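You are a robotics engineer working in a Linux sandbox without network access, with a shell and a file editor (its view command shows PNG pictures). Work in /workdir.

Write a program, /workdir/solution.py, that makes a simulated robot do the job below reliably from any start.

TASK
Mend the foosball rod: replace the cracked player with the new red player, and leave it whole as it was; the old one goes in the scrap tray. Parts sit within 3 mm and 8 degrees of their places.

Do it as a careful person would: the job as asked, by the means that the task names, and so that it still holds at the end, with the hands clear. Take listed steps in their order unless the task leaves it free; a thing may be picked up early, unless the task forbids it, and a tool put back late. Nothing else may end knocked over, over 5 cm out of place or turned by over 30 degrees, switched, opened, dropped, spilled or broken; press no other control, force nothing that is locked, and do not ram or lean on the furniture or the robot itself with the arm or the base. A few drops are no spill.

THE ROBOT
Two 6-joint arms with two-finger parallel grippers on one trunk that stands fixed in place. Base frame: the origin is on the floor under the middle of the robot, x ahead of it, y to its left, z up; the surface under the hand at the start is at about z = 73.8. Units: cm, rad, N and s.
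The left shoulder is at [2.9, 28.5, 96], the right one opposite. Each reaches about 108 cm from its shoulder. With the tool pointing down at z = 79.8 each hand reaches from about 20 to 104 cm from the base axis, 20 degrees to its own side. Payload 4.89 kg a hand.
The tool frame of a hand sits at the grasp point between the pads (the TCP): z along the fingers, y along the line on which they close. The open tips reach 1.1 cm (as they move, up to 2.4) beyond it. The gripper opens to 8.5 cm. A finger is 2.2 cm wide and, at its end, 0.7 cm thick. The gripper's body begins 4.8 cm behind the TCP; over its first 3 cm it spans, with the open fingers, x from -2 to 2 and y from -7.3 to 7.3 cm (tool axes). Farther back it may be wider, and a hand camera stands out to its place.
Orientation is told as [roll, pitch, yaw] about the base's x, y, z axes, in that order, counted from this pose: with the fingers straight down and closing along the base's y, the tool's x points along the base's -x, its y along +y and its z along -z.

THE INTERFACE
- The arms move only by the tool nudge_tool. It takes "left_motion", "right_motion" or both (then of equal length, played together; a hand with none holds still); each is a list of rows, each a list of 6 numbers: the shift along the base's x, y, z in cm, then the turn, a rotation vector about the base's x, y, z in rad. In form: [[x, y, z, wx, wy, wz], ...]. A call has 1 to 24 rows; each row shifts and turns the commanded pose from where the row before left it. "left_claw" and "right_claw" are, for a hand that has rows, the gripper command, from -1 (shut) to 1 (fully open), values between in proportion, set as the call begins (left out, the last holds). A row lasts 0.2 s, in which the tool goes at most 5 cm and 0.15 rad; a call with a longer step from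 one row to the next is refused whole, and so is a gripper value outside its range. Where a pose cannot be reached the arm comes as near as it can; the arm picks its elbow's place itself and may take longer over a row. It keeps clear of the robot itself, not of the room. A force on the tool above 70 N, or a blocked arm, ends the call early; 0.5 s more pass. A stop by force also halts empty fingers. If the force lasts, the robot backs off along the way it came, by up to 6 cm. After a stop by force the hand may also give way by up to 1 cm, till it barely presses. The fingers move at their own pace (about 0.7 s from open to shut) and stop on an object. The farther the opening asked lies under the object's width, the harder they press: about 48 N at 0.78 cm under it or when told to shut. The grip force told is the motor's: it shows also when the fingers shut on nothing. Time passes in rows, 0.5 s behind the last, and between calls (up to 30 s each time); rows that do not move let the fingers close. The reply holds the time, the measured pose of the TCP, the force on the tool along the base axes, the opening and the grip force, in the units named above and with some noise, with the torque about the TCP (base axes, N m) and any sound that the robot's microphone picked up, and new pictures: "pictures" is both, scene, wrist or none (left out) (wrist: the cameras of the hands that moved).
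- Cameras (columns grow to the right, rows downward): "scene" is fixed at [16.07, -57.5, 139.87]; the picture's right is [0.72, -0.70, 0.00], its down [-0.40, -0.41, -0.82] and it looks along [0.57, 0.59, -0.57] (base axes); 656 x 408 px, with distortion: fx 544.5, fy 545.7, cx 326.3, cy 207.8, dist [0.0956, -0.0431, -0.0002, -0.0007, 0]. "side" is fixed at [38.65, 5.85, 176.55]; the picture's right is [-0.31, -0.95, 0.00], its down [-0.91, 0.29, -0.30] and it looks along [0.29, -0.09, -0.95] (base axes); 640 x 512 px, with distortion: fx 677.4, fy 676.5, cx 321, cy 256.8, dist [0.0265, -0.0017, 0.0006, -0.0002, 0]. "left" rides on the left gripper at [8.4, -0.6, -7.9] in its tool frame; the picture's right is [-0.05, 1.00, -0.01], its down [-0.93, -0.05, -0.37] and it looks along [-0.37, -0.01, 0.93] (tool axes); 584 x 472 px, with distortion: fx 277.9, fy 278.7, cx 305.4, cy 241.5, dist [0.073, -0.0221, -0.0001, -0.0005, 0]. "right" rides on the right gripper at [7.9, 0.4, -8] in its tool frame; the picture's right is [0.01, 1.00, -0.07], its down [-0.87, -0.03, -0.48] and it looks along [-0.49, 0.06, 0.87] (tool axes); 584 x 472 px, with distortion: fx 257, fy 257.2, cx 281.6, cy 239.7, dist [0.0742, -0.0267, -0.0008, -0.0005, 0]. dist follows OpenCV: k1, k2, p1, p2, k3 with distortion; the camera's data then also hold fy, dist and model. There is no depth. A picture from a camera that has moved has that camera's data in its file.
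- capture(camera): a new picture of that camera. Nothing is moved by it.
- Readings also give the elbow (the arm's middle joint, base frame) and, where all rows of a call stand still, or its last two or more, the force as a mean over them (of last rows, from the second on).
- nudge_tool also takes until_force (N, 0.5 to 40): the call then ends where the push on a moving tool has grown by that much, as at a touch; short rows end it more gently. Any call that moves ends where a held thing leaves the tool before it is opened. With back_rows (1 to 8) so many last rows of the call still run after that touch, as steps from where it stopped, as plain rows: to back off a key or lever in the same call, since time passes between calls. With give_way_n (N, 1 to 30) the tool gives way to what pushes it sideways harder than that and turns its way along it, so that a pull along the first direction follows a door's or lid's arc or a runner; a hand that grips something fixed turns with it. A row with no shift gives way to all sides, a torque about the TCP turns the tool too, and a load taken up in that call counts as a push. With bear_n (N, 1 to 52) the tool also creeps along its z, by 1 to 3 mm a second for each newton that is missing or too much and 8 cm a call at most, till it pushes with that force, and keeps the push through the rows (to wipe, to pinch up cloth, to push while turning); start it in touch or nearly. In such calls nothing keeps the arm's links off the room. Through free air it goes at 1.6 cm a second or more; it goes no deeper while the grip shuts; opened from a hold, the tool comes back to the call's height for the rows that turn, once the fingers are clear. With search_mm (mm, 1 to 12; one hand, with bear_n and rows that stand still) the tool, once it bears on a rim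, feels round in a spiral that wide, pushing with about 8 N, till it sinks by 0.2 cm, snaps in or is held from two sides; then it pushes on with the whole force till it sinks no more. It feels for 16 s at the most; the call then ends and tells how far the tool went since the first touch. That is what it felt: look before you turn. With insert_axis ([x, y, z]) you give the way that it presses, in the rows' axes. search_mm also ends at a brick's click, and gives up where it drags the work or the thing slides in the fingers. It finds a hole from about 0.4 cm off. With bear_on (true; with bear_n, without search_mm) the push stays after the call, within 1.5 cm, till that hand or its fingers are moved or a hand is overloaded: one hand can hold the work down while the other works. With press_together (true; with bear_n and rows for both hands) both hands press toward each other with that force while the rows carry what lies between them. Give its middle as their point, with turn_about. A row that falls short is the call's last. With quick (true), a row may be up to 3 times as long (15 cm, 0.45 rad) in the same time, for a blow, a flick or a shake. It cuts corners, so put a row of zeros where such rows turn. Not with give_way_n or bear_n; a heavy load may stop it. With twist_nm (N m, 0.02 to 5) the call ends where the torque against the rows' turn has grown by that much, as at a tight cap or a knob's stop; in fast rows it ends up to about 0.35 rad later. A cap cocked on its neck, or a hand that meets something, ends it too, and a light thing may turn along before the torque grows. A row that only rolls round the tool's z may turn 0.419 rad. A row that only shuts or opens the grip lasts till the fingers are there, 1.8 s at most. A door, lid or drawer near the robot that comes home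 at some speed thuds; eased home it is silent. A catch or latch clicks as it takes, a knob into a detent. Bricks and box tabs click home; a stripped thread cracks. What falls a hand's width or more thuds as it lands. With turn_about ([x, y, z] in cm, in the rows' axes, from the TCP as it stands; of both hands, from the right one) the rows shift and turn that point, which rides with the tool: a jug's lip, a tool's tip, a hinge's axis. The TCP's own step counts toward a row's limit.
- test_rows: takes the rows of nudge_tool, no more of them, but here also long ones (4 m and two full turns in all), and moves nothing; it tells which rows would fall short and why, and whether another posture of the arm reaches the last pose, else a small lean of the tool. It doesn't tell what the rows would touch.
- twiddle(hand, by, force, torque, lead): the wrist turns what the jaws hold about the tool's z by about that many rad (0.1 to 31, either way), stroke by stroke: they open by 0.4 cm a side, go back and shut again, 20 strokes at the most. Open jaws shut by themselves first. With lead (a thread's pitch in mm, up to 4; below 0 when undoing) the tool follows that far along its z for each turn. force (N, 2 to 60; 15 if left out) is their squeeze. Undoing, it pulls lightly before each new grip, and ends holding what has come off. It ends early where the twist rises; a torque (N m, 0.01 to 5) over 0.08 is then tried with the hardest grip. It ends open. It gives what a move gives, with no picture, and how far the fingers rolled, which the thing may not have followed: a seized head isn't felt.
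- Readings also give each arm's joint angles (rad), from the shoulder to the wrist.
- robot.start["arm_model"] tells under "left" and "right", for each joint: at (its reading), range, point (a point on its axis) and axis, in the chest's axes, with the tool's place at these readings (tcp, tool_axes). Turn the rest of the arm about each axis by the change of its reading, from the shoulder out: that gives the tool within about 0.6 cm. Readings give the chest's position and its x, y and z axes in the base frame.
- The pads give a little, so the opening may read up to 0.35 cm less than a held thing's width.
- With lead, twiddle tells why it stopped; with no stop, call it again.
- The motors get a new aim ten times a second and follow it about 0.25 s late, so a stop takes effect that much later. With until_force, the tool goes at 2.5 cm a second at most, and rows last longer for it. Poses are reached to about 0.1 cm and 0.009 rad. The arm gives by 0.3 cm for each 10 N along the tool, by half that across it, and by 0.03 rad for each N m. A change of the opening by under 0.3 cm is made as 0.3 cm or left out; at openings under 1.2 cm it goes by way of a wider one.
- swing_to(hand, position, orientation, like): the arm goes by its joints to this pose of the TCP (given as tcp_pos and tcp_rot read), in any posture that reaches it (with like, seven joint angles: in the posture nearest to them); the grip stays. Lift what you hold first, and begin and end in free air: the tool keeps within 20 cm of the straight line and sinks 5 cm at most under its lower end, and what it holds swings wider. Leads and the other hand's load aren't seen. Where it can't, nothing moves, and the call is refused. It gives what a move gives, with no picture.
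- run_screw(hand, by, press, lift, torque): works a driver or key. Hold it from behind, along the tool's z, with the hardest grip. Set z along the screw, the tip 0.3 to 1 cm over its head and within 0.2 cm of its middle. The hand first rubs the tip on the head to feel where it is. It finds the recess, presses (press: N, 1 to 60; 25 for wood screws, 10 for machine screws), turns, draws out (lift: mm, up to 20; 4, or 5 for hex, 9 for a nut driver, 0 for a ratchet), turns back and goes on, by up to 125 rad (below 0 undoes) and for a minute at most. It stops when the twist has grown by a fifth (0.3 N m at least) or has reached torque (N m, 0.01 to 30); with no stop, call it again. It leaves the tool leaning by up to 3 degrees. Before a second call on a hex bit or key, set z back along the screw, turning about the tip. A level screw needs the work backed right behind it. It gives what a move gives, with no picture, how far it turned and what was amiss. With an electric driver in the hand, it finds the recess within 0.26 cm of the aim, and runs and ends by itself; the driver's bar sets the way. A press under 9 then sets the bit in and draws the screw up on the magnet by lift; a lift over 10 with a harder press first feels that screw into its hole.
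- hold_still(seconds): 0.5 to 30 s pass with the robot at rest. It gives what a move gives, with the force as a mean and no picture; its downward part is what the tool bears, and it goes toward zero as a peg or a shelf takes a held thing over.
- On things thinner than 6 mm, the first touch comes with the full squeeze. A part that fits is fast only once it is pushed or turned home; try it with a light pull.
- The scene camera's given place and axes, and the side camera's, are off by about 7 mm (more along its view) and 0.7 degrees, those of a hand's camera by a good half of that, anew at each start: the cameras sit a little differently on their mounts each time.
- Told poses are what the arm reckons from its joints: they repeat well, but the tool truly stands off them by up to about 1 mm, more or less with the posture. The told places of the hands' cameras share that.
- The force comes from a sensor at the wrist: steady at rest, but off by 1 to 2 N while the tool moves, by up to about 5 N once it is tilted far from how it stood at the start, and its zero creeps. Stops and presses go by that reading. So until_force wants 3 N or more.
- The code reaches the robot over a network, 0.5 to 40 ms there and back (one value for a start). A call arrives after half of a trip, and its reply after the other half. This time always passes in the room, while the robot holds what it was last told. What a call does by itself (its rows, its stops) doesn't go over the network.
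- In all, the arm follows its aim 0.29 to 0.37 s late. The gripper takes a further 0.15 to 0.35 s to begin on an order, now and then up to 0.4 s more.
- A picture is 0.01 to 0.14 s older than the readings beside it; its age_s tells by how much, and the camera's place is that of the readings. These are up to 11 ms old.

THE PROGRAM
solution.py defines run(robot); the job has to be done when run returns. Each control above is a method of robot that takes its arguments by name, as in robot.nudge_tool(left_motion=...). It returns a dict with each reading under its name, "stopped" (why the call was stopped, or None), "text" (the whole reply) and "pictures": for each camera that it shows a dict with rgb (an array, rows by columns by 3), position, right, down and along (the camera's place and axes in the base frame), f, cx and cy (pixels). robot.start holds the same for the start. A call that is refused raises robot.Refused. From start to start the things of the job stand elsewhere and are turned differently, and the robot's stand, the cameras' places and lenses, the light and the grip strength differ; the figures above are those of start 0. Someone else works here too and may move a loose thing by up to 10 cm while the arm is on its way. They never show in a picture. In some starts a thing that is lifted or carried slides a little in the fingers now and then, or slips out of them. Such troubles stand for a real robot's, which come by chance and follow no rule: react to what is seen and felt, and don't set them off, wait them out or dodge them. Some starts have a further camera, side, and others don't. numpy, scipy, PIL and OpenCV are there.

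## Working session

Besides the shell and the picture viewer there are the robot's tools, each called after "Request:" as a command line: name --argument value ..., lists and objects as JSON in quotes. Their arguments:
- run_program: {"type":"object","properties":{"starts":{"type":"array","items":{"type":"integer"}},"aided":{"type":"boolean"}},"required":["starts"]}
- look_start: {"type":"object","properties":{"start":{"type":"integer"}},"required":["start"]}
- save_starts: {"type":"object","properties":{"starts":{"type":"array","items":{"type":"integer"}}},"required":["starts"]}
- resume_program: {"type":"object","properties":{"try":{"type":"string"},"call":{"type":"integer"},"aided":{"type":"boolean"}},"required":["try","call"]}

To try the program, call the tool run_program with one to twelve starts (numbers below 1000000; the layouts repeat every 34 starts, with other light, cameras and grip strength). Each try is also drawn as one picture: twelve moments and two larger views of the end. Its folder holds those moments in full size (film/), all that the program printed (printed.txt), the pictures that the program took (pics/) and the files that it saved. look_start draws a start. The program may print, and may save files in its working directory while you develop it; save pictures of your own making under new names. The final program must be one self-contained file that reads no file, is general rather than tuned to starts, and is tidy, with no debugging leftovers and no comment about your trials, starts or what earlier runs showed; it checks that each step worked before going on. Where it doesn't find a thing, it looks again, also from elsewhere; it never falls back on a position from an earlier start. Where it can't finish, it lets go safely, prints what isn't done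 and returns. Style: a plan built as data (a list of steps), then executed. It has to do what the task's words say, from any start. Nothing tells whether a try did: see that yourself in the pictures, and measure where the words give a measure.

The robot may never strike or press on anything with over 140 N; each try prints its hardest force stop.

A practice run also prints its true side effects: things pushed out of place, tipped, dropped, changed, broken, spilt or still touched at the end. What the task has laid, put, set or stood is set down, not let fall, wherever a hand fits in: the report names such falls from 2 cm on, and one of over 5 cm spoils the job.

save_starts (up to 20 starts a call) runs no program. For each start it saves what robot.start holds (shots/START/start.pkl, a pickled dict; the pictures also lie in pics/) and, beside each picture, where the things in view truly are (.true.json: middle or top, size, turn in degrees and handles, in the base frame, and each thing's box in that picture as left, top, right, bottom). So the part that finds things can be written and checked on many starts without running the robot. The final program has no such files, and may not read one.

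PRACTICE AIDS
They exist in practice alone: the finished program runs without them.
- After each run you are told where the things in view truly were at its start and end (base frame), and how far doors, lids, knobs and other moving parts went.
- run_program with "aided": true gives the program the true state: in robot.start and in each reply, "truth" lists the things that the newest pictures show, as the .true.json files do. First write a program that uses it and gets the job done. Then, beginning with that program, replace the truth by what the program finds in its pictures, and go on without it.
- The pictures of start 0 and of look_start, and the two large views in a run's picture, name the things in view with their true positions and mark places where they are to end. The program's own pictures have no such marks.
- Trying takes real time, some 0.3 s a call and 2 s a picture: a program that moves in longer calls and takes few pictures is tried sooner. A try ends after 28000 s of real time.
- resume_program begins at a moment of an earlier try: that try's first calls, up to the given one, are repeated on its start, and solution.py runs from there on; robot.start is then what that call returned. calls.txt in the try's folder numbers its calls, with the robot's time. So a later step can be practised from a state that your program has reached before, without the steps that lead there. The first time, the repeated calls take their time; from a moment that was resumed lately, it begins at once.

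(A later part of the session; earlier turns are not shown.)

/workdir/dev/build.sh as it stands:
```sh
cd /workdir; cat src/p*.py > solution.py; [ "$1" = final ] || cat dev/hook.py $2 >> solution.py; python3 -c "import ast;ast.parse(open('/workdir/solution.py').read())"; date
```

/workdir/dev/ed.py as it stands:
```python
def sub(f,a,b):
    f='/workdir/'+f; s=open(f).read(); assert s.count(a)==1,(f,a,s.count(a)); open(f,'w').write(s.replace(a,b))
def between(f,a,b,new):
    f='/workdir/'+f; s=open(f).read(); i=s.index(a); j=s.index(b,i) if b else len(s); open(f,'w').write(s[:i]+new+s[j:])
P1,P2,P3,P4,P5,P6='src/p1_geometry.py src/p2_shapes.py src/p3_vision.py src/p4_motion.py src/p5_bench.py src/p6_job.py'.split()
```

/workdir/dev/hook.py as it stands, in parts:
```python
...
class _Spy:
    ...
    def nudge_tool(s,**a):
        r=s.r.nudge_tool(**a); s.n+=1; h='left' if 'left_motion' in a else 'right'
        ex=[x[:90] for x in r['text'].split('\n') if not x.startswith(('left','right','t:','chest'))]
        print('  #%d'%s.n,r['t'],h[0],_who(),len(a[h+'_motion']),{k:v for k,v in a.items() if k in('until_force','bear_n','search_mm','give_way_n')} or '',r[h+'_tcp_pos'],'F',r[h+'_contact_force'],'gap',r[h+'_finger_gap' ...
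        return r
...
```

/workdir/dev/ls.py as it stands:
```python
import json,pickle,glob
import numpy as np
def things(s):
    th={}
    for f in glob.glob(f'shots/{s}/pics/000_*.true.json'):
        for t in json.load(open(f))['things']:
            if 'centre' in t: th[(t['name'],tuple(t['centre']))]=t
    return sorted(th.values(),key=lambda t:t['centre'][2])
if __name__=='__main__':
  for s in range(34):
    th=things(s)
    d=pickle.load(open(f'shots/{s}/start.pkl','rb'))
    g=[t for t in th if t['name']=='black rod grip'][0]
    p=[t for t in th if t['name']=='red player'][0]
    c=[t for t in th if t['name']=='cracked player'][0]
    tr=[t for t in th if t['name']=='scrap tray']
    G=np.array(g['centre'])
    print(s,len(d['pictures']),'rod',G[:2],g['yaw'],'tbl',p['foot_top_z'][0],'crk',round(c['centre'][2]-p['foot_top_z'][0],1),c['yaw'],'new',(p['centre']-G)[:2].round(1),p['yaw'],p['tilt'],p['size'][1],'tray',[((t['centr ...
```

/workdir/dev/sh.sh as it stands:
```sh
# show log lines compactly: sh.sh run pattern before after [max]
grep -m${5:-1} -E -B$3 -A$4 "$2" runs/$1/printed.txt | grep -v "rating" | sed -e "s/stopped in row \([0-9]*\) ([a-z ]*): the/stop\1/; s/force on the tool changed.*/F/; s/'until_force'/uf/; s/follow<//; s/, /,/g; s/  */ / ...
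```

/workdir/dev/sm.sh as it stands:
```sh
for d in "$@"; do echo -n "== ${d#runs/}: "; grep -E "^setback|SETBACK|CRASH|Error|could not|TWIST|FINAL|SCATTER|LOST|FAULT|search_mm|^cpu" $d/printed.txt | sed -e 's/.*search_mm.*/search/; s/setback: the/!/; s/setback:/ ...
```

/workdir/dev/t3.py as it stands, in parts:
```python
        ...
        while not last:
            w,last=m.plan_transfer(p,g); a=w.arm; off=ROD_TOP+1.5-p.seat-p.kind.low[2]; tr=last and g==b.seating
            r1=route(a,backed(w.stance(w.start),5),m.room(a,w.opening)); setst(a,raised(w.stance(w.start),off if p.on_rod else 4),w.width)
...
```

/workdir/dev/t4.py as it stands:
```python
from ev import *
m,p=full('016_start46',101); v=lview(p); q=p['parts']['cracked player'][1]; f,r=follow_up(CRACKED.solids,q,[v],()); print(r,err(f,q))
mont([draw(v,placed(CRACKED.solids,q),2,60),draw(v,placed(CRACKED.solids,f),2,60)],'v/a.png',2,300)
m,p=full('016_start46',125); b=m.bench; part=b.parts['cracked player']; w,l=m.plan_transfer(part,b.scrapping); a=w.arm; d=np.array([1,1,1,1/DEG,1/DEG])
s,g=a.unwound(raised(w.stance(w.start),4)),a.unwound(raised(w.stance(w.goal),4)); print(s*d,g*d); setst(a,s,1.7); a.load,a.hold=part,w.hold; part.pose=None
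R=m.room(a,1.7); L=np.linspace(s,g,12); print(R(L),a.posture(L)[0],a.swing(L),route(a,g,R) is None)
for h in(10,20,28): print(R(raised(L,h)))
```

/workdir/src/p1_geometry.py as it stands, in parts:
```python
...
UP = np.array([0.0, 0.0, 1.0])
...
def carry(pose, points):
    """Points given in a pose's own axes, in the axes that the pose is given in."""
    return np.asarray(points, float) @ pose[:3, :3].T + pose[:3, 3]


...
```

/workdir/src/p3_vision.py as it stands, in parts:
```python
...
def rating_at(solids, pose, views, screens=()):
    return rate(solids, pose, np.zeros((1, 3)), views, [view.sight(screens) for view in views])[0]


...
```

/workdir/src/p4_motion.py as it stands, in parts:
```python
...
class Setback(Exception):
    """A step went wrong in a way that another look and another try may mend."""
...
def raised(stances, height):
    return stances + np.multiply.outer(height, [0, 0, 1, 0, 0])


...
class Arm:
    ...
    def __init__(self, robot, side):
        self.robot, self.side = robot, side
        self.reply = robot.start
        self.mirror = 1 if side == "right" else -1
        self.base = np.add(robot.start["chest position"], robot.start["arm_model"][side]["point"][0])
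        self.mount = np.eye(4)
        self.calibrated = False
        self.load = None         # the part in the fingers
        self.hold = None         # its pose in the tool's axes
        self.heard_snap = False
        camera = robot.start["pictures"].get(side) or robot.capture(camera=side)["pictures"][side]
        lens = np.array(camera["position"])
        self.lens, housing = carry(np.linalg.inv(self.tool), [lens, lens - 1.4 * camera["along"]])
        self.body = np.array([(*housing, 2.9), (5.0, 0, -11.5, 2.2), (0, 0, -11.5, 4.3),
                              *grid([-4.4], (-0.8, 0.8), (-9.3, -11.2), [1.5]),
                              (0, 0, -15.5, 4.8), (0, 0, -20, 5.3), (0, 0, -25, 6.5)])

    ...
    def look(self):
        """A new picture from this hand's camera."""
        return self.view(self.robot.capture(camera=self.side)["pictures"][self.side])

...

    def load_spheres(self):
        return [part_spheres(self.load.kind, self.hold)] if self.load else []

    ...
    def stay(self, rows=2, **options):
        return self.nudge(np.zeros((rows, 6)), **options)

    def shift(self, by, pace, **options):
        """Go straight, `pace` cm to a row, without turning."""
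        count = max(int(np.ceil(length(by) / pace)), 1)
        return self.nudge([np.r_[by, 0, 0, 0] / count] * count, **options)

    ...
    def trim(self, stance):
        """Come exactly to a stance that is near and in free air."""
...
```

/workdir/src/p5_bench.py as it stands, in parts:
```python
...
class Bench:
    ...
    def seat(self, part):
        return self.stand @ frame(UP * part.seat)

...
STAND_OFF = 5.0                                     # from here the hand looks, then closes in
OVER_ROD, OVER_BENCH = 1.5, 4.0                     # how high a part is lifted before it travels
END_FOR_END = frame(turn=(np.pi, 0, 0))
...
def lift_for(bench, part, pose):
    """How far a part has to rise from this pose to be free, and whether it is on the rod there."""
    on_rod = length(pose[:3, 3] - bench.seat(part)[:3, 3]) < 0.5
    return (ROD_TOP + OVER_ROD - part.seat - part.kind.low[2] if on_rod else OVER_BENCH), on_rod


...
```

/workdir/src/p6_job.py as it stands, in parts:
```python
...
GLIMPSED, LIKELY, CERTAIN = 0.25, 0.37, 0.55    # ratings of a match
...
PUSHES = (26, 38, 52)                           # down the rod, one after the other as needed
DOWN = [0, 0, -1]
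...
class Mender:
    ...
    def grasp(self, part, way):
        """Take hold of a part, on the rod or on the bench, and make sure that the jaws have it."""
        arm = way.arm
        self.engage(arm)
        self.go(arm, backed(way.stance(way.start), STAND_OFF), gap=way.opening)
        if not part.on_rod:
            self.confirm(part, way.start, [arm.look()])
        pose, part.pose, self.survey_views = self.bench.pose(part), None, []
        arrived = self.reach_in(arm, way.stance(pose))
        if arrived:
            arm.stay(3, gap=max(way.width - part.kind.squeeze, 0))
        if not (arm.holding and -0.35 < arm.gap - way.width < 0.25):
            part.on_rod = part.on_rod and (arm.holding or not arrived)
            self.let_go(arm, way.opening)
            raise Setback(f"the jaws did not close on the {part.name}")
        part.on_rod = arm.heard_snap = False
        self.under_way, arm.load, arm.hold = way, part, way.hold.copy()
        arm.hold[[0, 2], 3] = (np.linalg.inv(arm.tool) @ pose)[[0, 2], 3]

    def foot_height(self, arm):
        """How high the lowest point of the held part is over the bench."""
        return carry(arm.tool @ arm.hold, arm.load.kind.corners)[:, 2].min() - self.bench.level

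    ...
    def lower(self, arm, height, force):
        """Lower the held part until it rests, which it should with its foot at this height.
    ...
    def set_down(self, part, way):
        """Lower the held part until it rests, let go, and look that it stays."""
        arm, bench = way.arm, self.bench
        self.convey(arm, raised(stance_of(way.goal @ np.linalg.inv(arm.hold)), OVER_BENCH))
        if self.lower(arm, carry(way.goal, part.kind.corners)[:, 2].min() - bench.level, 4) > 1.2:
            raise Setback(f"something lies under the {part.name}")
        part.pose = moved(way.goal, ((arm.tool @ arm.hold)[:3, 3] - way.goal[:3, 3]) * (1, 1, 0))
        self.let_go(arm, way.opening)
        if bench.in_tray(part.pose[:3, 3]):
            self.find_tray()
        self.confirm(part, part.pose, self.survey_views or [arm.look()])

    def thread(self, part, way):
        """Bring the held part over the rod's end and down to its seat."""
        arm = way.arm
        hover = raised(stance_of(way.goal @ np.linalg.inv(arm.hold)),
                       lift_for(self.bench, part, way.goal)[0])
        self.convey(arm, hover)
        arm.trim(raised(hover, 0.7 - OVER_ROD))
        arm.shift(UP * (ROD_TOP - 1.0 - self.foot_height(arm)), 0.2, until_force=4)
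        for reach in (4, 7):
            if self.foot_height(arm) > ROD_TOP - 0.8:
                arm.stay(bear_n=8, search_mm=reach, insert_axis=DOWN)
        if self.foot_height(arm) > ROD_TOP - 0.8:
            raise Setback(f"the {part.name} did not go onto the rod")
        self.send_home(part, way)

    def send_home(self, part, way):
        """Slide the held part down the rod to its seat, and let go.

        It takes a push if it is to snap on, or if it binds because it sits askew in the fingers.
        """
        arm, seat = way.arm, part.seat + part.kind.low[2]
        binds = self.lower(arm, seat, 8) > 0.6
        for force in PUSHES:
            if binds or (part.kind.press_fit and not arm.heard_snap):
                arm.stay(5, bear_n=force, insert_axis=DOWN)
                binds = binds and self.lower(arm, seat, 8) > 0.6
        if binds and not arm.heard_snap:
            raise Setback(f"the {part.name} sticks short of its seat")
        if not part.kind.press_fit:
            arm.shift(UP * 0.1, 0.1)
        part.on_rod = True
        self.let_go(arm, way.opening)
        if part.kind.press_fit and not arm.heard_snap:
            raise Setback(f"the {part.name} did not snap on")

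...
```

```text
                                                                                                                                                                                                                                                                                                                                                                                                                                                                                                                                                                                                                                                                                                                                                                                                                                                                                                                                                                                                                                                                                                                                                                                                                                                                                                                                                                                                                                                                                                                                                                                                                                                                                                                                                                                                                                                                                                                                                                                                                                                                                                                                                                                                                                                                                                                                                                                                                                                                               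                                                                                                                   .

start 121: the program ran to its end; ended at 434 s after 183 calls; force stops 0; side effects: none; picture: runs/017_start121/film.png
truly, at the start (base frame, cm): rubber bumper middle [71.7, -15.0, 79.1], turned -76.0 degrees; red player middle [72.0, -16.2, 81.0], turned -76.0 degrees; white spacer middle [71.7, -15.0, 83.8], turned -76.0 degrees; red player middle [73.0, -23.9, 75.8], turned 24.0 degrees; white spacer middle [71.7, -15.0, 89.3], turned -76.0 degrees; red player middle [72.0, -16.3, 92.1], turned -76.0 degrees; rubber bumper middle [71.7, -15.0, 94.0], turned -76.0 degrees; black rod grip middle [71.7, -15.0, 99.9], turned -76.0 degrees; cracked player middle [72.0, -16.3, 86.5], turned -76.0 degrees; scrap tray top [70.7, 9.1, 75.2], turned -76.0 degrees
truly, at the end (base frame, cm): rubber bumper middle [71.7, -15.0, 79.1], turned -76.0 degrees; red player middle [72.0, -16.2, 81.0], turned -76.0 degrees; white spacer middle [71.7, -15.0, 83.8], turned -76.0 degrees; red player middle [72.0, -16.2, 86.5], turned -76.0 degrees; white spacer middle [71.7, -15.0, 89.3], turned 19.0 degrees; red player middle [72.0, -16.2, 92.1], turned -76.0 degrees; rubber bumper middle [71.7, -15.0, 94.1], turned -77.0 degrees; black rod grip middle [71.7, -15.0, 99.9], turned -71.0 degrees; cracked player middle [70.3, 8.7, 76.2], turned -167.0 degrees; scrap tray top [70.7, 9.1, 75.2], turned -76.0 degrees
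                                                                                                                                                                                                                                                                                                                                                                                                                                                                                                                                                                                                                                                                                                                                                                                                                                                                                                                                                                                                                                                                                                                                                                                                                                                                                                                                                                                                                                                                                                                                                                                                                                                                                                                                                                                                                                                                                                                                                                                                                                                                                                                                                                                                                                                                                                                                                                                                                                                                                                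                                                                                                  .

start 122: the program ran to its end; ended at 392 s after 175 calls; force stops 0; side effects: none; picture: runs/017_start122/film.png
truly, at the start (base frame, cm): rubber bumper middle [69.2, -37.9, 78.1], turned -99.0 degrees; red player middle [69.0, -39.1, 79.9], turned -99.0 degrees; white spacer middle [69.2, -37.9, 82.7], turned -99.0 degrees; red player middle [63.8, -55.2, 74.8], turned -1.0 degrees; white spacer middle [69.2, -37.9, 88.3], turned -99.0 degrees; red player middle [69.0, -39.2, 91.1], turned -99.0 degrees; rubber bumper middle [69.2, -37.9, 93.0], turned -99.0 degrees; black rod grip middle [69.2, -37.9, 98.9], turned -99.0 degrees; cracked player middle [69.0, -39.2, 85.5], turned -99.0 degrees; scrap tray top [77.3, -11.8, 74.2], turned -117.0 degrees; red bumper cap middle [58.1, -77.9, 74.8], turned -131.0 degrees; yellow bumper skirt middle [49.8, -81.8, 74.6], turned -146.0 degrees
truly, at the end (base frame, cm): rubber bumper middle [69.2, -37.9, 78.1], turned -99.0 degrees; red player middle [69.0, -39.1, 79.9], turned -99.0 degrees; white spacer middle [69.2, -37.9, 82.7], turned -99.0 degrees; red player middle [69.0, -39.1, 85.5], turned -99.0 degrees; white spacer middle [69.2, -37.9, 88.3], turned -99.0 degrees; red player middle [69.0, -39.2, 91.1], turned -99.0 degrees; rubber bumper middle [69.2, -37.9, 93.0], turned -109.0 degrees; black rod grip middle [69.2, -37.9, 98.9], turned -99.0 degrees; cracked player middle [77.1, -11.1, 75.2], turned -160.0 degrees; scrap tray top [77.3, -11.8, 74.2], turned -117.0 degrees
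                                                                                                                                                                                                                                                                                                                                                                                                                                                                                                                                                                                                                                                                                                                                                                                                                                                                                                                                                                                                                                                                                                                                                                                                                                                                                                                                                                                                                                                                                                                                                                                                                                                                                                                                                                                                                                                                                                                                                                                                                                                                                                                                                                                                                                                                                                                                                                                                                                                                                                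                                                                                                  .

start 123: the program ran to its end; ended at 458 s after 195 calls; force stops 0; side effects: none; picture: runs/017_start123/film.png
truly, at the start (base frame, cm): rubber bumper middle [78.6, 20.9, 78.2], turned -95.0 degrees; red player middle [78.5, 19.7, 80.1], turned -95.0 degrees; white spacer middle [78.6, 20.9, 82.9], turned -95.0 degrees; red player middle [66.8, 26.0, 74.9], turned -2.0 degrees; white spacer middle [78.6, 20.9, 88.5], turned -95.0 degrees; red player middle [78.5, 19.6, 91.3], turned -95.0 degrees; rubber bumper middle [78.6, 20.9, 93.2], turned -95.0 degrees; black rod grip middle [78.6, 20.9, 99.1], turned -95.0 degrees; cracked player middle [78.5, 19.6, 85.7], turned -95.0 degrees; scrap tray top [85.0, 49.0, 74.3], turned -76.0 degrees
truly, at the end (base frame, cm): rubber bumper middle [78.6, 20.9, 78.2], turned -95.0 degrees; red player middle [78.5, 19.6, 80.1], turned -95.0 degrees; white spacer middle [78.6, 20.9, 82.9], turned -95.0 degrees; red player middle [78.5, 19.7, 85.7], turned -95.0 degrees; white spacer middle [78.6, 21.0, 88.5], turned -84.0 degrees; red player middle [78.5, 19.7, 91.2], turned -95.0 degrees; rubber bumper middle [78.7, 20.9, 93.2], turned -104.0 degrees; black rod grip middle [78.6, 20.9, 99.1], turned -95.0 degrees; cracked player middle [84.8, 48.9, 75.3], turned -170.0 degrees; scrap tray top [85.0, 49.0, 74.3], turned -76.0 degrees
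                                                                                                                                                                                                                                                                                                                                                                                                                                                                                                                                                                                                                                                                                                                                                                                                                                                                                                                                                                                                                                                                                                                                                                                                                                                                                                                                                                                                                                                                                                                                                                                                                                                                                                                                                                                                                                                                                                                                                                                                                                                                                                                                                                                                                                                                                                                                                                                                                                                                                                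                                                                                                  .

start 125: the program ran to its end; ended at 442 s after 194 calls; force stops 0; side effects: none; picture: runs/017_start125/film.png
truly, at the start (base frame, cm): rubber bumper middle [69.4, -29.3, 77.9], turned -84.0 degrees; red player middle [69.5, -30.5, 79.8], turned -84.0 degrees; white spacer middle [69.4, -29.3, 82.6], turned -84.0 degrees; red player middle [60.7, -35.5, 74.6], turned -113.0 degrees; white spacer middle [69.4, -29.3, 88.2], turned -84.0 degrees; red player middle [69.5, -30.6, 90.9], turned -84.0 degrees; rubber bumper middle [69.4, -29.3, 92.9], turned -84.0 degrees; black rod grip middle [69.4, -29.3, 98.8], turned -84.0 degrees; cracked player middle [69.5, -30.6, 85.4], turned -84.0 degrees; scrap tray top [71.7, -1.4, 74.0], turned -103.0 degrees; scrap tray middle [71.7, -1.4, 75.0], turned -103.0 degrees
truly, at the end (base frame, cm): rubber bumper middle [69.4, -29.3, 77.9], turned -84.0 degrees; red player middle [69.5, -30.5, 79.8], turned -84.0 degrees; white spacer middle [69.4, -29.3, 82.6], turned -84.0 degrees; red player middle [69.5, -30.5, 85.4], turned -84.0 degrees; white spacer middle [69.4, -29.2, 88.2], turned -75.0 degrees; red player middle [69.5, -30.5, 90.9], turned -85.0 degrees; rubber bumper middle [69.4, -29.3, 92.9], turned -85.0 degrees; black rod grip middle [69.4, -29.3, 98.8], turned -151.0 degrees; cracked player middle [71.4, -1.6, 75.0], turned -129.0 degrees; scrap tray top [71.7, -1.4, 74.0], turned -103.0 degrees; ball lever middle [59.6, 61.7, 77.8], turned -84.0 degrees
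                                                                                                                                                                                                                                                                                                                                                                                                                                                                                                                                                                                                                                                                                                                                                                                                                                                                                                                                                                                                                                                                                                                                                                                                                                                                                                                                                                                                                                                                                                                                                                                                                                                                                                                                                                                                                                                                                                                                                                                                                                                                                                                                                                                                                                                                                                                                                                                                                                                                                                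                                                                                                  .
```

```bash
cd /workdir && bash dev/sm.sh runs/017_* | grep .; ls runs/017_start103
```

```text
== 017_start103: ! bumper slipped;2 search;bot 0.0;new 0.0;top 0.0;cpu 40;
== 017_start106: ! new gone;search;bot 0.0;new 0.0;top -1.5;cpu 50;
== 017_start108: search;bot 0.0;new -1.5;top -4.5;! a stood askew;bot 0.0;new -1.5;top 0.0;cpu 43;
== 017_start111: bot 0.0;new 0.0;top 0.0;cpu 41;
== 017_start116: 2 search;bot 0.0;new 0.0;top -1.5;cpu 42;
== 017_start118: bot -1.5;new 0.0;top -1.5;cpu 39;
== 017_start121: ! something lies under the spacer;search;bot 0.0;new 0.0;top 0.0;cpu 43;
== 017_start122: ! bumper gone;bot 0.0;new 0.0;top 0.0;cpu 43;
== 017_start123: 2 search;! bumper slipped;2 search;bot -1.5;new 0.0;top -1.5;cpu 43;
== 017_start125: ! grip slipped;search;bot 0.0;new 0.0;top 0.0;cpu 46;
calls.txt
film
film.png
log.pkl
pics
printed.txt
solution.py
```

```bash
cd /workdir && export OMP_NUM_THREADS=1 OPENBLAS_NUM_THREADS=1; bash dev/sh.sh 017_start121 "something lies" 8 8 1 125; python3 dev/t4.py | sed -n 3p | awk '{print $NF}'; grep -h "stop at" runs/017*/printed.txt | awk '{print $3}' | sort -n | tr '\n' ' ' | awk '{for(i=1;i<=8;i++)printf $i" "; printf "... "; for(i=NF-7;i<=NF;i++)printf $i" "}'
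```

```text
 #55 149.7 r shift<reach_in<grasp 10 {uf: 6} [71.23,-14.48,90.56] F [0.2,-0.2,0.3] gap 3.65 
 #56 151.6 r stay<grasp 3 [71.22,-14.49,90.56] F [-0.5,-0.1,0.0] gap 1.47 43.7 
 #57 155.1 r shift<lift 14 [71.2,-14.51,103.73] F [0.8,-1.2,0.1] gap 1.44 43.9 
 #58 158.3 r go<convey 12 [75.15,-30.65,103.76] F [0.1,-0.8,0.0] gap 1.44 44.6 
 #59 160.8 r go<convey 9 [75.04,-30.63,81.78] F [0.7,-0.6,0.1] gap 1.44 43.4 
 #60 161.9 r go<convey 2 [75.48,-32.27,81.8] F [-0.4,-0.8,-0.1] gap 1.44 43.9 
 #61 164.1 r lower<set_down 15 {uf: 4} [75.5,-32.21,79.02] F [0.4,0.3,0.0] gap 1.44 43.3 ['stop8 F
 stop at 1.20
setback: something lies under the spacer
 #62 165.4 r shift<lift<free_hand 3 [75.51,-32.22,81.79] F [0.3,-0.3,-0.3] gap 1.44 43.5 
 #63 169.6 r go<convey 17 [59.4,-17.83,81.81] F [0.4,-0.8,-0.4] gap 1.44 44.0 
 #64 171.8 r lower<set_down<free_hand 15 {uf: 4} [59.44,-17.82,79.01] F [0.8,-0.4,0.6] gap 1.44 43.5 ['stop8 F
 stop at 1.19
 #65 173.3 r stay<let_go<set_down 2 [59.43,-17.82,79.01] F [0.4,-0.3,0.1] gap 3.71 
 #66 174.8 r shift<let_go<set_down 4 [56.7,-17.06,83.11] F [-0.2,-0.5,0.0] gap 3.71 0.1 
False
-0.24 -0.23 -0.14 -0.11 -0.10 -0.09 -0.08 -0.07 ... 0.14 0.28 0.59 1.02 1.19 1.20 4.45 6.34 
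```

View /workdir/runs/017_start121/film.png

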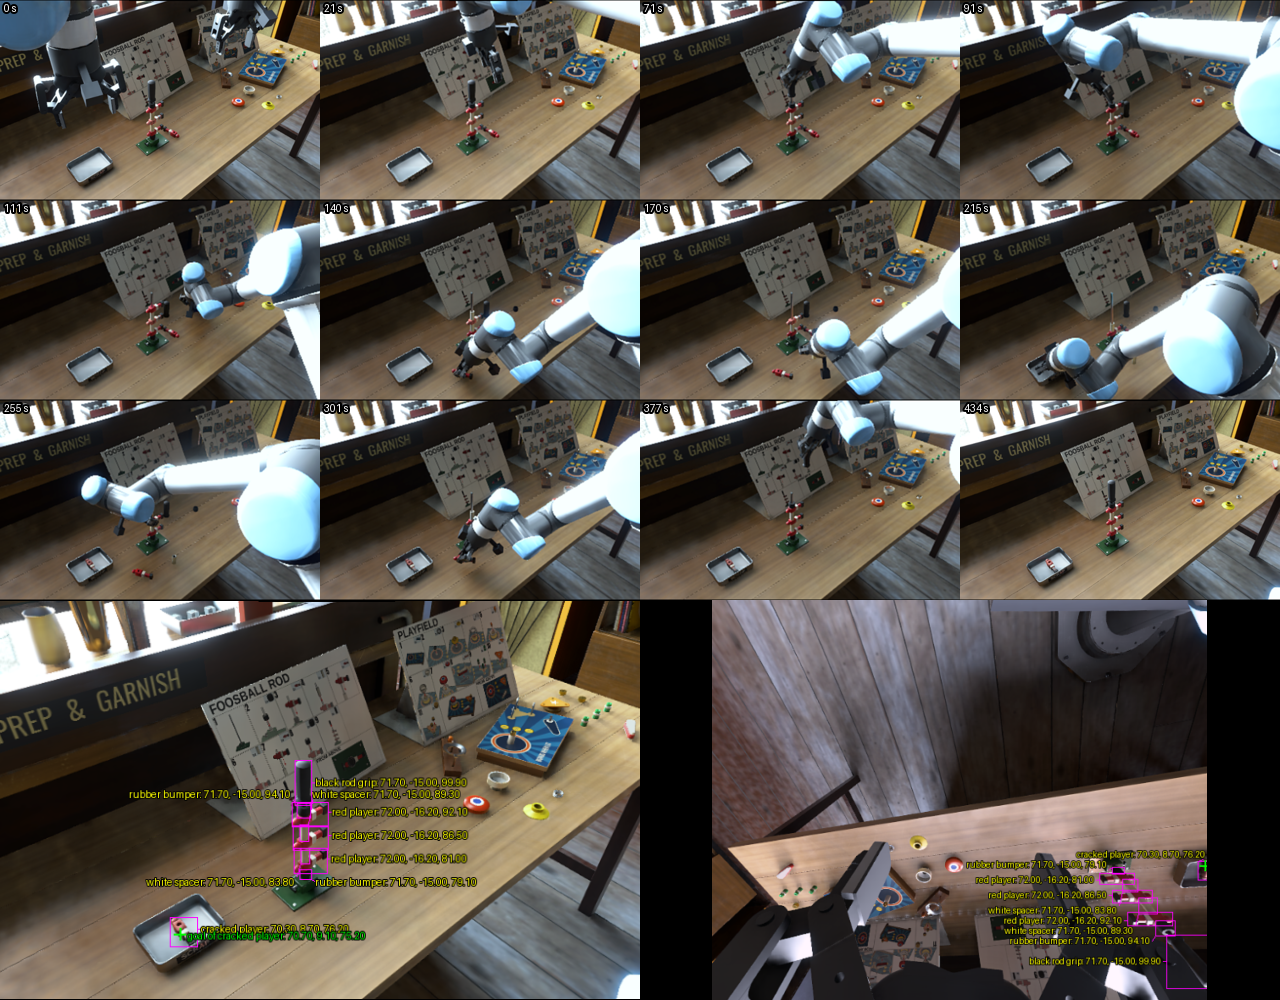

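```bash
cd /workdir && for r in $(grep -lE "stop at (0.59|1.02|4.45|6.34)" runs/017*/printed.txt); do d=$(basename $(dirname $r)); echo $d; bash dev/sh.sh $d "stop at (0.59|1.02|4.45|6.34)" 4 3 3 210 | sed "s/the right tool went since the first touch//; s/the left tool went since the first touch//; s/<thread//; s/'bear_n'/b/; s/'search_mm'/s/" | cut -d' ' -f2,3,5- | cut -c1-150; done; grep -h search_mm runs/017_start123/printed.txt | head -1 | cut -c130-
```

```text
017_start103
#80 196.5 shift<lift 16 [67.56,-14.84,102.49] F [-1.6,-0.1,0.2] gap 1.72 40.8 
#81 200.8 go<convey 18 [68.87,13.04,102.51] F [0.4,1.1,0.5] gap 1.72 40.7 
#82 203.3 go<convey 9 [68.87,13.05,80.76] F [-0.3,2.0,0.8] gap 1.72 40.7 
#83 205.7 lower<set_down 15 {uf: 4} [68.89,13.04,77.45] F [0.6,1.3,1.3] gap 1.72 40.7 ['stop9 F
stop at
#84 207.2 stay<let_go<set_down 2 [68.89,13.04,77.45] F [0.2,1.2,0.4] gap 3.92 
#85 208.7 shift<let_go<set_down 4 [65.72,12.16,81.22] F [-0.1,1.5,0.6] gap 3.92 0.1 
#86 211.6 go<look_from 11 [55.54,-0.78,109.69] F [0.8,0.6,0.0] gap 8.48 0.1 
017_start121
#130 307.6 trim 2 [71.99,-15.79,102.75] F [-0.6,0.6,-0.2] gap 1.73 43.6 
#131 308.7 trim 2 [71.91,-15.75,102.72] F [0.2,0.5,0.0] gap 1.73 43.8 
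#132 311.3 shift 9 {uf: 4} [71.87,-15.69,101.01] F [-0.8,1.0,-0.1] gap 1.73 43.6 
#133 312.6 lower<send_home 22 {uf: 8} [71.86,-15.68,100.29] F [-0.8,2.1,0.6] gap 1.73 43.9 ['stop4 F
stop at
#134 314.4 stay<send_home 5 {b: 26} [71.84,-15.65,98.9] F [-1.4,4.1,0.5] gap 1.73 43.8 
#135 315.6 lower<send_home 17 {uf: 8} [71.86,-15.64,98.41] F [0.0,1.3,-0.9] gap 1.73 44.0 ['stop3 F
stop at
#136 317.3 stay<send_home 5 {b: 38} [71.87,-15.64,95.59] F [-2.3,4.7,0.8] gap 1.73 44.0 
#137 318.6 lower<send_home 11 {uf: 8} [71.84,-15.65,94.98] F [0.0,1.1,-0.9] gap 1.73 44.0 ['stop4 F
stop at
#138 320.3 stay<send_home 5 {b: 52} [71.85,-15.66,93.84] F [-9.6,4.4,39.1] gap 1.73 43.6 
#139 322.0 lower<send_home 9 {uf: 8} [71.87,-15.66,93.78] F [-4.6,1.8,3.3] gap 1.73 43.5 ['stop6 F
stop at
```

```bash
cd /workdir && python3 - <<'E'
import re,glob,numpy as np
for f in sorted(glob.glob('runs/01[17]*/printed.txt')+glob.glob('runs/008*/printed.txt')):
    L=open(f).read().split('\n'); name=''
    pos=lambda l:np.array(eval(re.search(r'\[[-\d., ]+\]',l).group()))
    for i,l in enumerate(L):
        if l.startswith('PLAN'): name=l.split()[1]
        if "'search_mm': 4" in l:
            a=pos(L[i-2]); seq=[]
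            for k in L[i-1:i+3]:
                if k.startswith('  #') and ('thread' in k) and 'lower' not in k: d=pos(k)-a; seq.append('%.2f/%.2f'%(np.hypot(*d[:2]),d[2]+.7))
            print(f[6:8],f[14:-12],name[:4],*seq,end=' | ')
E
```

```text
08 17 new 0.06/-0.34 0.05/-8.29 | 08 17 bump 0.01/-0.28 0.10/-5.96 | 08 7 bump 0.05/-0.37 0.11/-6.05 | 11 36 new 0.09/-0.41 0.11/-8.37 | 11 36 top 0.04/-0.37 0.09/-8.04 | 11 36 bump 0.02/-0.31 0.09/-6.12 | 11 38 bump 0.02/-0.33 0.10/-6.04 | 11 42 bump 0.06/-0.30 0.09/-6.00 | 11 43 top 0.06/-0.35 0.12/-7.99 | 17 103 new 0.05/-0.41 0.04/-8.35 | 17 103 bump 0.02/-0.43 0.11/-6.16 | 17 106 bump 0.02/-0.34 0.11/-6.08 | 17 108 bump 0.05/-0.42 0.09/-6.22 | 17 116 bump 0.09/-0.34 0.12/-6.03 | 17 116 grip 0.08/-0.36 0.10/-2.84 | 17 121 grip 0.07/-0.27 0.30/-2.95 | 17 123 new 0.06/-0.40 0.08/-8.40 | 17 123 spac 0.08/-0.39 0.13/-8.29 | 17 123 bump 0.06/-0.36 0.07/-6.20 | 17 123 grip 0.14/-0.45 0.19/-2.93 | 17 125 bump 0.04/-0.39 0.09/-6.19 | 
```

```bash
cd /workdir && export OMP_NUM_THREADS=1 OPENBLAS_NUM_THREADS=1; cp -r src /tmp/src_017 && python3 - <<'E'
exec(open('dev/ed.py').read())
between(P6,'''        binds = self.lower(arm, seat, 8) > 0.6
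''','''        if not part.kind.press_fit:
            arm.shift(UP * 0.1''','''        short = self.lower(arm, seat, 8)
        for force in PUSHES:
            before = np.inf
            while short < before - 0.5 and (not arm.heard_snap if part.kind.press_fit else short > 0.6):
                arm.stay(6, bear_n=force, insert_axis=DOWN)
                before, short = short, self.foot_height(arm) - seat
        if not (arm.heard_snap or -0.55 < short < 1.8):
            raise Setback(f"the {part.name} did not come to rest on its seat")
''')
sub(P6,'''        self.send_home(part, way)

    def send_home''','''        self.send_home(part, way)
        if rating_at(part.kind.solids, self.bench.seat(part), [arm.look()]) < GLIMPSED:
            raise Setback(f"the {part.name} does not show on the rod")

    def send_home''')
sub(P6,'arm.trim(raised(hover, 0.7 - OVER_ROD))','arm.trim(raised(hover, -0.8))')
sub(P5,'OVER_ROD, OVER_BENCH = 1.5, 4.0','OVER_ROD, OVER_BENCH = 2.3, 4.5')
sub(P6,'''        if self.lower(arm, carry(way.goal, part.kind.corners)[:, 2].min() - bench.level, 4) > 1.2:
            raise Setback(f"something lies under the {part.name}")
''','''        short = self.lower(arm, carry(way.goal, part.kind.corners)[:, 2].min() - bench.level, 4)
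        if short > arm.sag + 1.3:
            arm.sag = short      # if it stops as short elsewhere, it has slid down in the fingers
            raise Setback(f"something seems to lie under the {part.name}")
''')
sub(P6,'''        part.on_rod = arm.heard_snap = False
        self.under_way, arm.load, arm.hold = way, part, way.hold.copy()
        arm.hold[[0, 2], 3] = (np.linalg.inv(arm.tool) @ pose)[[0, 2], 3]
''','''        hold = way.hold.copy()
        hold[[0, 2], 3] = (np.linalg.inv(arm.tool) @ pose)[[0, 2], 3]
        part.on_rod, self.under_way = False, way
        arm.take(part, hold)
''')
sub(P4,'''        self.heard_snap = False
''','''        self.sag = 0.0           # how much lower than that it may hang
        self.heard_snap = False  # since it was taken
''')
sub(P4,'''    def load_spheres(self):''','''    def take(self, part, hold):
        self.load, self.hold, self.sag, self.heard_snap = part, hold, 0.0, False

    def load_spheres(self):''')
s=open('dev/t3.py').read().replace('ROD_TOP+1.5','ROD_TOP+OVER_ROD').replace('else 4)','else OVER_BENCH)'); open('dev/t3.py','w').write(s)
E
(python3 dev/t3.py 0 > /tmp/a0 2>&1 & python3 dev/t3.py 1 > /tmp/a1 2>&1; wait); cat /tmp/a0 /tmp/a1 | grep -E '!|\?|OTHER|Error' | cut -c1-200; cat /tmp/a0 /tmp/a1 | wc -l; bash dev/build.sh
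```

```text
12 r 0.87 gr:1.3 bu:2.6 to:2.3 sp:3.5 cr*:3.4 cr(OTHER):9.9 ne*:1.0 ne:3.7 sp:2.3 to:1.5 bu:1.3 gr:0.6 397 20
34
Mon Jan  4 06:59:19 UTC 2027
```

Request:
run_program --starts '[121,126,127,129,130,132,133,134,135,139,147,148]'

```text
start 121: the program ran to its end; ended at 399 s after 174 calls; force stops 0; side effects: none; picture: runs/018_start121/film.png
truly, at the start (base frame, cm): rubber bumper middle [71.7, -15.0, 79.1], turned -76.0 degrees; red player middle [72.0, -16.2, 81.0], turned -76.0 degrees; white spacer middle [71.7, -15.0, 83.8], turned -76.0 degrees; red player middle [73.0, -23.9, 75.8], turned 24.0 degrees; white spacer middle [71.7, -15.0, 89.3], turned -76.0 degrees; red player middle [72.0, -16.3, 92.1], turned -76.0 degrees; rubber bumper middle [71.7, -15.0, 94.0], turned -76.0 degrees; black rod grip middle [71.7, -15.0, 99.9], turned -76.0 degrees; cracked player middle [72.0, -16.3, 86.5], turned -76.0 degrees; scrap tray top [70.7, 9.1, 75.2], turned -76.0 degrees
truly, at the end (base frame, cm): rubber bumper middle [71.7, -15.0, 79.1], turned -76.0 degrees; red player middle [72.0, -16.2, 81.0], turned -76.0 degrees; white spacer middle [71.7, -15.0, 83.8], turned -76.0 degrees; red player middle [72.0, -16.2, 86.5], turned -76.0 degrees; white spacer middle [71.7, -15.0, 89.4], turned -75.0 degrees; red player middle [72.0, -16.2, 92.1], turned -76.0 degrees; rubber bumper middle [71.7, -15.0, 94.1], turned 105.0 degrees; black rod grip middle [71.7, -15.0, 99.9], turned -80.0 degrees; cracked player middle [70.3, 8.7, 76.2], turned -166.0 degrees; scrap tray top [70.7, 9.1, 75.2], turned -76.0 degrees
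                                                                                                                                                                                                                                                                                                                                                                                                                                                                                                                                                                                                                                                                                                                                                                                                                                                                                                                                                                                                                                                                                                                                                                                                                                                                                                                                                                                                                                                                                                                                                                                                                                                                                                                                                                                                                                                                                                                                                                                                                                                                                                                                                                                                                                                                                                                                                                                                                                                                                                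                                                                                                  .

start 126: the program ran to its end; ended at 563 s after 252 calls; force stops 0; side effects: none; picture: runs/018_start126/film.png
truly, at the start (base frame, cm): rubber bumper middle [71.2, 27.3, 79.1], turned -85.0 degrees; red player middle [71.3, 26.0, 81.0], turned -85.0 degrees; white spacer middle [71.2, 27.3, 83.8], turned -85.0 degrees; red player middle [77.9, 16.2, 75.8], turned -132.0 degrees; white spacer middle [71.2, 27.3, 89.3], turned -85.0 degrees; red player middle [71.3, 26.0, 92.1], turned -85.0 degrees; rubber bumper middle [71.2, 27.3, 94.0], turned -85.0 degrees; black rod grip middle [71.2, 27.3, 99.9], turned -85.0 degrees; cracked player middle [71.3, 26.0, 86.5], turned -85.0 degrees; scrap tray top [70.9, 53.0, 75.2], turned -95.0 degrees
truly, at the end (base frame, cm): rubber bumper middle [71.2, 27.3, 79.1], turned -85.0 degrees; red player middle [71.3, 26.0, 81.0], turned -85.0 degrees; white spacer middle [71.2, 27.3, 83.8], turned -85.0 degrees; red player middle [71.4, 26.1, 86.5], turned -85.0 degrees; white spacer middle [71.2, 27.3, 89.3], turned -81.0 degrees; red player middle [71.3, 26.0, 92.1], turned -85.0 degrees; rubber bumper middle [71.2, 27.3, 94.1], turned -93.0 degrees; black rod grip middle [71.2, 27.3, 99.9], turned 27.0 degrees; cracked player middle [70.5, 53.5, 76.2], turned -145.0 degrees; scrap tray top [70.9, 53.0, 75.2], turned -95.0 degrees
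                                                                                                                                                                                                                                                                                                                                                                                                                                                                                                                                                                                                                                                                                                                                                                                                                                                                                                                                                                                                                                                                                                                                                                                                                                                                                                                                                                                                                                                                                                                                                                                                                                                                                                                                                                                                                                                                                                                                                                                                                                                                                                                                                                                                                                                                                                                                                                                                                                                                                                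                                                                                                  .

start 127: the program ran to its end; ended at 411 s after 172 calls; force stops 0; side effects: none; picture: runs/018_start127/film.png
truly, at the start (base frame, cm): rubber bumper middle [70.1, 31.4, 78.1], turned -94.0 degrees; red player middle [70.0, 30.1, 80.0], turned -94.0 degrees; white spacer middle [70.1, 31.3, 82.8], turned -94.0 degrees; red player middle [60.8, 17.7, 74.8], turned -6.0 degrees; white spacer middle [70.1, 31.3, 88.4], turned -94.0 degrees; red player middle [70.0, 30.0, 91.2], turned -94.0 degrees; rubber bumper middle [70.1, 31.3, 93.1], turned -94.0 degrees; black rod grip middle [70.1, 31.4, 99.0], turned -94.0 degrees; cracked player middle [70.0, 30.1, 85.6], turned -94.0 degrees; scrap tray top [74.9, 54.8, 74.2], turned -107.0 degrees; yellow bumper skirt middle [49.8, -13.0, 74.7], turned -140.0 degrees; skirt spring middle [51.0, -20.9, 74.3], turned -103.0 degrees
truly, at the end (base frame, cm): rubber bumper middle [70.1, 31.4, 78.1], turned -94.0 degrees; red player middle [70.0, 30.1, 80.0], turned -94.0 degrees; white spacer middle [70.1, 31.4, 82.8], turned -94.0 degrees; red player middle [70.1, 30.1, 85.6], turned -93.0 degrees; white spacer middle [70.1, 31.4, 88.4], turned -92.0 degrees; red player middle [70.1, 30.1, 91.2], turned -93.0 degrees; rubber bumper middle [70.2, 31.3, 93.1], turned -94.0 degrees; black rod grip middle [70.1, 31.4, 99.0], turned -93.0 degrees; cracked player middle [74.8, 55.6, 75.2], turned -155.0 degrees; scrap tray top [74.9, 54.8, 74.2], turned -107.0 degrees
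                                                                                                                                                                                                                                                                                                                                                                                                                                                                                                                                                                                                                                                                                                                                                                                                                                                                                                                                                                                                                                                                                                                                                                                                                                                                                                                                                                                                                                                                                                                                                                                                                                                                                                                                                                                                                                                                                                                                                                                                                                                                                                                                                                                                                                                                                                                                                                                                                                                                                                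                                                                                                  .

start 129: the program ran to its end; ended at 430 s after 195 calls; force stops 0; side effects: none; picture: runs/018_start129/film.png
truly, at the start (base frame, cm): rubber bumper middle [79.8, -4.2, 77.5], turned -104.0 degrees; red player middle [79.5, -5.4, 79.4], turned -104.0 degrees; white spacer middle [79.8, -4.2, 82.2], turned -104.0 degrees; red player middle [76.3, -19.3, 74.2], turned -148.0 degrees; white spacer middle [79.8, -4.2, 87.8], turned -104.0 degrees; red player middle [79.5, -5.5, 90.6], turned -104.0 degrees; rubber bumper middle [79.8, -4.2, 92.5], turned -104.0 degrees; black rod grip middle [79.8, -4.2, 98.4], turned -104.0 degrees; cracked player middle [79.5, -5.5, 85.0], turned -104.0 degrees; scrap tray top [88.3, 18.8, 73.6], turned -86.0 degrees
truly, at the end (base frame, cm): rubber bumper middle [79.8, -4.2, 77.5], turned -103.0 degrees; red player middle [79.5, -5.5, 79.4], turned -103.0 degrees; white spacer middle [79.8, -4.2, 82.2], turned -103.0 degrees; red player middle [79.5, -5.4, 85.0], turned -103.0 degrees; white spacer middle [79.8, -4.2, 87.8], turned -106.0 degrees; red player middle [79.5, -5.4, 90.6], turned -103.0 degrees; rubber bumper middle [79.8, -4.2, 92.5], turned -127.0 degrees; black rod grip middle [79.8, -4.2, 98.4], turned -104.0 degrees; cracked player middle [88.0, 17.5, 74.6], turned -179.0 degrees; scrap tray top [88.3, 18.8, 73.6], turned -86.0 degrees
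                                                                                                                                                                                                                                                                                                                                                                                                                                                                                                                                                                                                                                                                                                                                                                                                                                                                                                                                                                                                                                                                                                                                                                                                                                                                                                                                                                                                                                                                                                                                                                                                                                                                                                                                                                                                                                                                                                                                                                                                                                                                                                                                                                                                                                                                                                                                                                                                                                                                                                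                                                                                                  .

start 130: the program ran to its end; ended at 401 s after 176 calls; force stops 0; side effects: none; picture: runs/018_start130/film.png
truly, at the start (base frame, cm): rubber bumper middle [76.5, -20.6, 78.0], turned -93.0 degrees; red player middle [76.4, -21.9, 79.8], turned -93.0 degrees; white spacer middle [76.5, -20.6, 82.6], turned -93.0 degrees; red player middle [83.5, -28.8, 74.7], turned -87.0 degrees; white spacer middle [76.5, -20.7, 88.2], turned -93.0 degrees; red player middle [76.4, -21.9, 91.0], turned -93.0 degrees; rubber bumper middle [76.5, -20.7, 92.9], turned -93.0 degrees; black rod grip middle [76.5, -20.6, 98.8], turned -93.0 degrees; cracked player middle [76.4, -21.9, 85.4], turned -93.0 degrees; scrap tray top [82.1, 7.1, 74.1], turned -74.0 degrees
truly, at the end (base frame, cm): rubber bumper middle [76.5, -20.6, 78.0], turned -93.0 degrees; red player middle [76.4, -21.9, 79.8], turned -93.0 degrees; white spacer middle [76.5, -20.6, 82.6], turned -93.0 degrees; red player middle [76.4, -21.9, 85.4], turned -93.0 degrees; white spacer middle [76.5, -20.6, 88.2], turned -94.0 degrees; red player middle [76.4, -21.9, 91.0], turned -93.0 degrees; rubber bumper middle [76.4, -20.6, 92.9], turned -91.0 degrees; black rod grip middle [76.5, -20.6, 98.8], turned -93.0 degrees; cracked player middle [81.9, 6.6, 75.1], turned -168.0 degrees; scrap tray top [82.1, 7.1, 74.1], turned -74.0 degrees
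                                                                                                                                                                                                                                                                                                                                                                                                                                                                                                                                                                                                                                                                                                                                                                                                                                                                                                                                                                                                                                                                                                                                                                                                                                                                                                                                                                                                                                                                                                                                                                                                                                                                                                                                                                                                                                                                                                                                                                                                                                                                                                                                                                                                                                                                                                                                                                                                                                                                                                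                                                                                                  .

start 132: the program ran to its end; ended at 399 s after 176 calls; force stops 0; side effects: none; picture: runs/018_start132/film.png
truly, at the start (base frame, cm): rubber bumper middle [69.3, -6.2, 77.8], turned -96.0 degrees; red player middle [69.2, -7.5, 79.7], turned -96.0 degrees; white spacer middle [69.3, -6.2, 82.5], turned -96.0 degrees; red player middle [61.1, -17.2, 74.5], turned -19.0 degrees; white spacer middle [69.3, -6.3, 88.1], turned -96.0 degrees; red player middle [69.2, -7.5, 90.9], turned -96.0 degrees; rubber bumper middle [69.3, -6.3, 92.8], turned -96.0 degrees; black rod grip middle [69.3, -6.2, 98.7], turned -96.0 degrees; cracked player middle [69.2, -7.5, 85.3], turned -96.0 degrees; scrap tray top [74.8, 16.7, 73.9], turned -113.0 degrees; red bumper cap middle [59.1, -50.6, 74.5], turned -97.0 degrees; kicker ring middle [73.8, -59.3, 76.1], turned -64.0 degrees; yellow bumper skirt middle [52.4, -55.3, 74.4], turned -127.0 degrees; foosball leaflet middle [92.3, -25.7, 86.8], turned -76.0 degrees
truly, at the end (base frame, cm): rubber bumper middle [69.3, -6.2, 77.8], turned -96.0 degrees; red player middle [69.2, -7.5, 79.7], turned -96.0 degrees; white spacer middle [69.3, -6.2, 82.5], turned -96.0 degrees; red player middle [69.2, -7.5, 85.3], turned -96.0 degrees; white spacer middle [69.3, -6.2, 88.1], turned -95.0 degrees; red player middle [69.2, -7.5, 90.8], turned -97.0 degrees; rubber bumper middle [69.3, -6.2, 92.8], turned -94.0 degrees; black rod grip middle [69.3, -6.2, 98.7], turned -97.0 degrees; cracked player middle [74.5, 16.4, 74.9], turned 158.0 degrees; scrap tray top [74.8, 16.7, 73.9], turned -113.0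 degrees; skirt spring middle [51.3, -62.1, 74.0], turned -72.0 degrees; yellow bumper skirt middle [52.4, -55.3, 74.4], turned -127.0 degrees
                                                                                                                                                                                                                                                                                                                                                                                                                                                                                                                                                                                                                                                                                                                                                                                                                                                                                                                                                                                                                                                                                                                                                                                                                                                                                                                                                                                                                                                                                                                                                                                                                                                                                                                                                                                                                                                                                                                                                                                                                                                                                                                                                                                                                                                                                                                                                 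                                                                                                                                                                                                                                                 .

start 133: the program ran to its end; ended at 476 s after 209 calls; force stops 0; side effects: none; picture: runs/018_start133/film.png
truly, at the start (base frame, cm): rubber bumper middle [81.6, -14.7, 77.6], turned -76.0 degrees; red player middle [81.9, -16.0, 79.5], turned -76.0 degrees; white spacer middle [81.6, -14.7, 82.3], turned -76.0 degrees; red player middle [88.5, -33.7, 74.3], turned -35.0 degrees; white spacer middle [81.7, -14.8, 87.9], turned -76.0 degrees; red player middle [82.0, -16.0, 90.7], turned -76.0 degrees; rubber bumper middle [81.7, -14.8, 92.6], turned -76.0 degrees; black rod grip middle [81.6, -14.7, 98.5], turned -76.0 degrees; cracked player middle [82.0, -16.0, 85.1], turned -76.0 degrees; scrap tray top [81.4, 9.4, 73.7], turned -79.0 degrees
truly, at the end (base frame, cm): rubber bumper middle [81.6, -14.7, 77.6], turned -76.0 degrees; red player middle [81.9, -16.0, 79.5], turned -76.0 degrees; white spacer middle [81.6, -14.7, 82.3], turned -76.0 degrees; red player middle [82.0, -15.9, 85.1], turned -76.0 degrees; white spacer middle [81.6, -14.7, 87.9], turned -63.0 degrees; red player middle [82.0, -16.0, 90.6], turned -76.0 degrees; rubber bumper middle [81.7, -14.7, 92.6], turned -76.0 degrees; black rod grip middle [81.6, -14.7, 98.5], turned -79.0 degrees; cracked player middle [80.7, 9.9, 74.7], turned -122.0 degrees; scrap tray top [81.4, 9.4, 73.7], turned -79.0 degrees
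                                                                                                                                                                                                                                                                                                                                                                                                                                                                                                                                                                                                                                                                                                                                                                                                                                                                                                                                                                                                                                                                                                                                                                                                                                                                                                                                                                                                                                                                                                                                                                                                                                                                                                                                                                                                                                                                                                                                                                                                                                                                                                                                                                                                                                                                                                                                                                                                                                                                                                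                                                                                                  .

start 134: the program ran to its end; ended at 455 s after 213 calls; force stops 0; side effects: none; picture: runs/018_start134/film.png
truly, at the start (base frame, cm): rubber bumper middle [79.0, -13.1, 77.8], turned -90.0 degrees; red player middle [79.0, -14.4, 79.7], turned -90.0 degrees; white spacer middle [79.0, -13.1, 82.5], turned -90.0 degrees; red player middle [78.8, -33.1, 74.5], turned -139.0 degrees; white spacer middle [79.0, -13.2, 88.1], turned -90.0 degrees; red player middle [79.0, -14.5, 90.9], turned -90.0 degrees; rubber bumper middle [79.0, -13.2, 92.8], turned -90.0 degrees; black rod grip middle [79.0, -13.1, 98.7], turned -90.0 degrees; cracked player middle [79.0, -14.4, 85.3], turned -90.0 degrees; scrap tray top [81.0, 12.9, 73.9], turned -102.0 degrees; yellow bumper skirt middle [65.6, -57.0, 74.4], turned -32.0 degrees
truly, at the end (base frame, cm): rubber bumper middle [79.0, -13.1, 77.8], turned -89.0 degrees; red player middle [79.0, -14.4, 79.7], turned -89.0 degrees; white spacer middle [79.0, -13.2, 82.5], turned -89.0 degrees; red player middle [79.0, -14.4, 85.3], turned -90.0 degrees; white spacer middle [79.0, -13.1, 88.1], turned -90.0 degrees; red player middle [79.0, -14.4, 90.8], turned -89.0 degrees; rubber bumper middle [79.0, -13.2, 92.8], turned -62.0 degrees; black rod grip middle [79.0, -13.1, 98.7], turned -90.0 degrees; cracked player middle [80.7, 13.6, 74.9], turned -150.0 degrees; scrap tray top [81.0, 12.9, 73.9], turned -102.0 degrees
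                                                                                                                                                                                                                                                                                                                                                                                                                                                                                                                                                                                                                                                                                                                                                                                                                                                                                                                                                                                                                                                                                                                                                                                                                                                                                                                                                                                                                                                                                                                                                                                                                                                                                                                                                                                                                                                                                                                                                                                                                                                                                                                                                                                                                                                                                                                                                                                                                                                                                                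                                                                                                  .

start 135: the program ran to its end; ended at 389 s after 171 calls; force stops 0; side effects: none; picture: runs/018_start135/film.png
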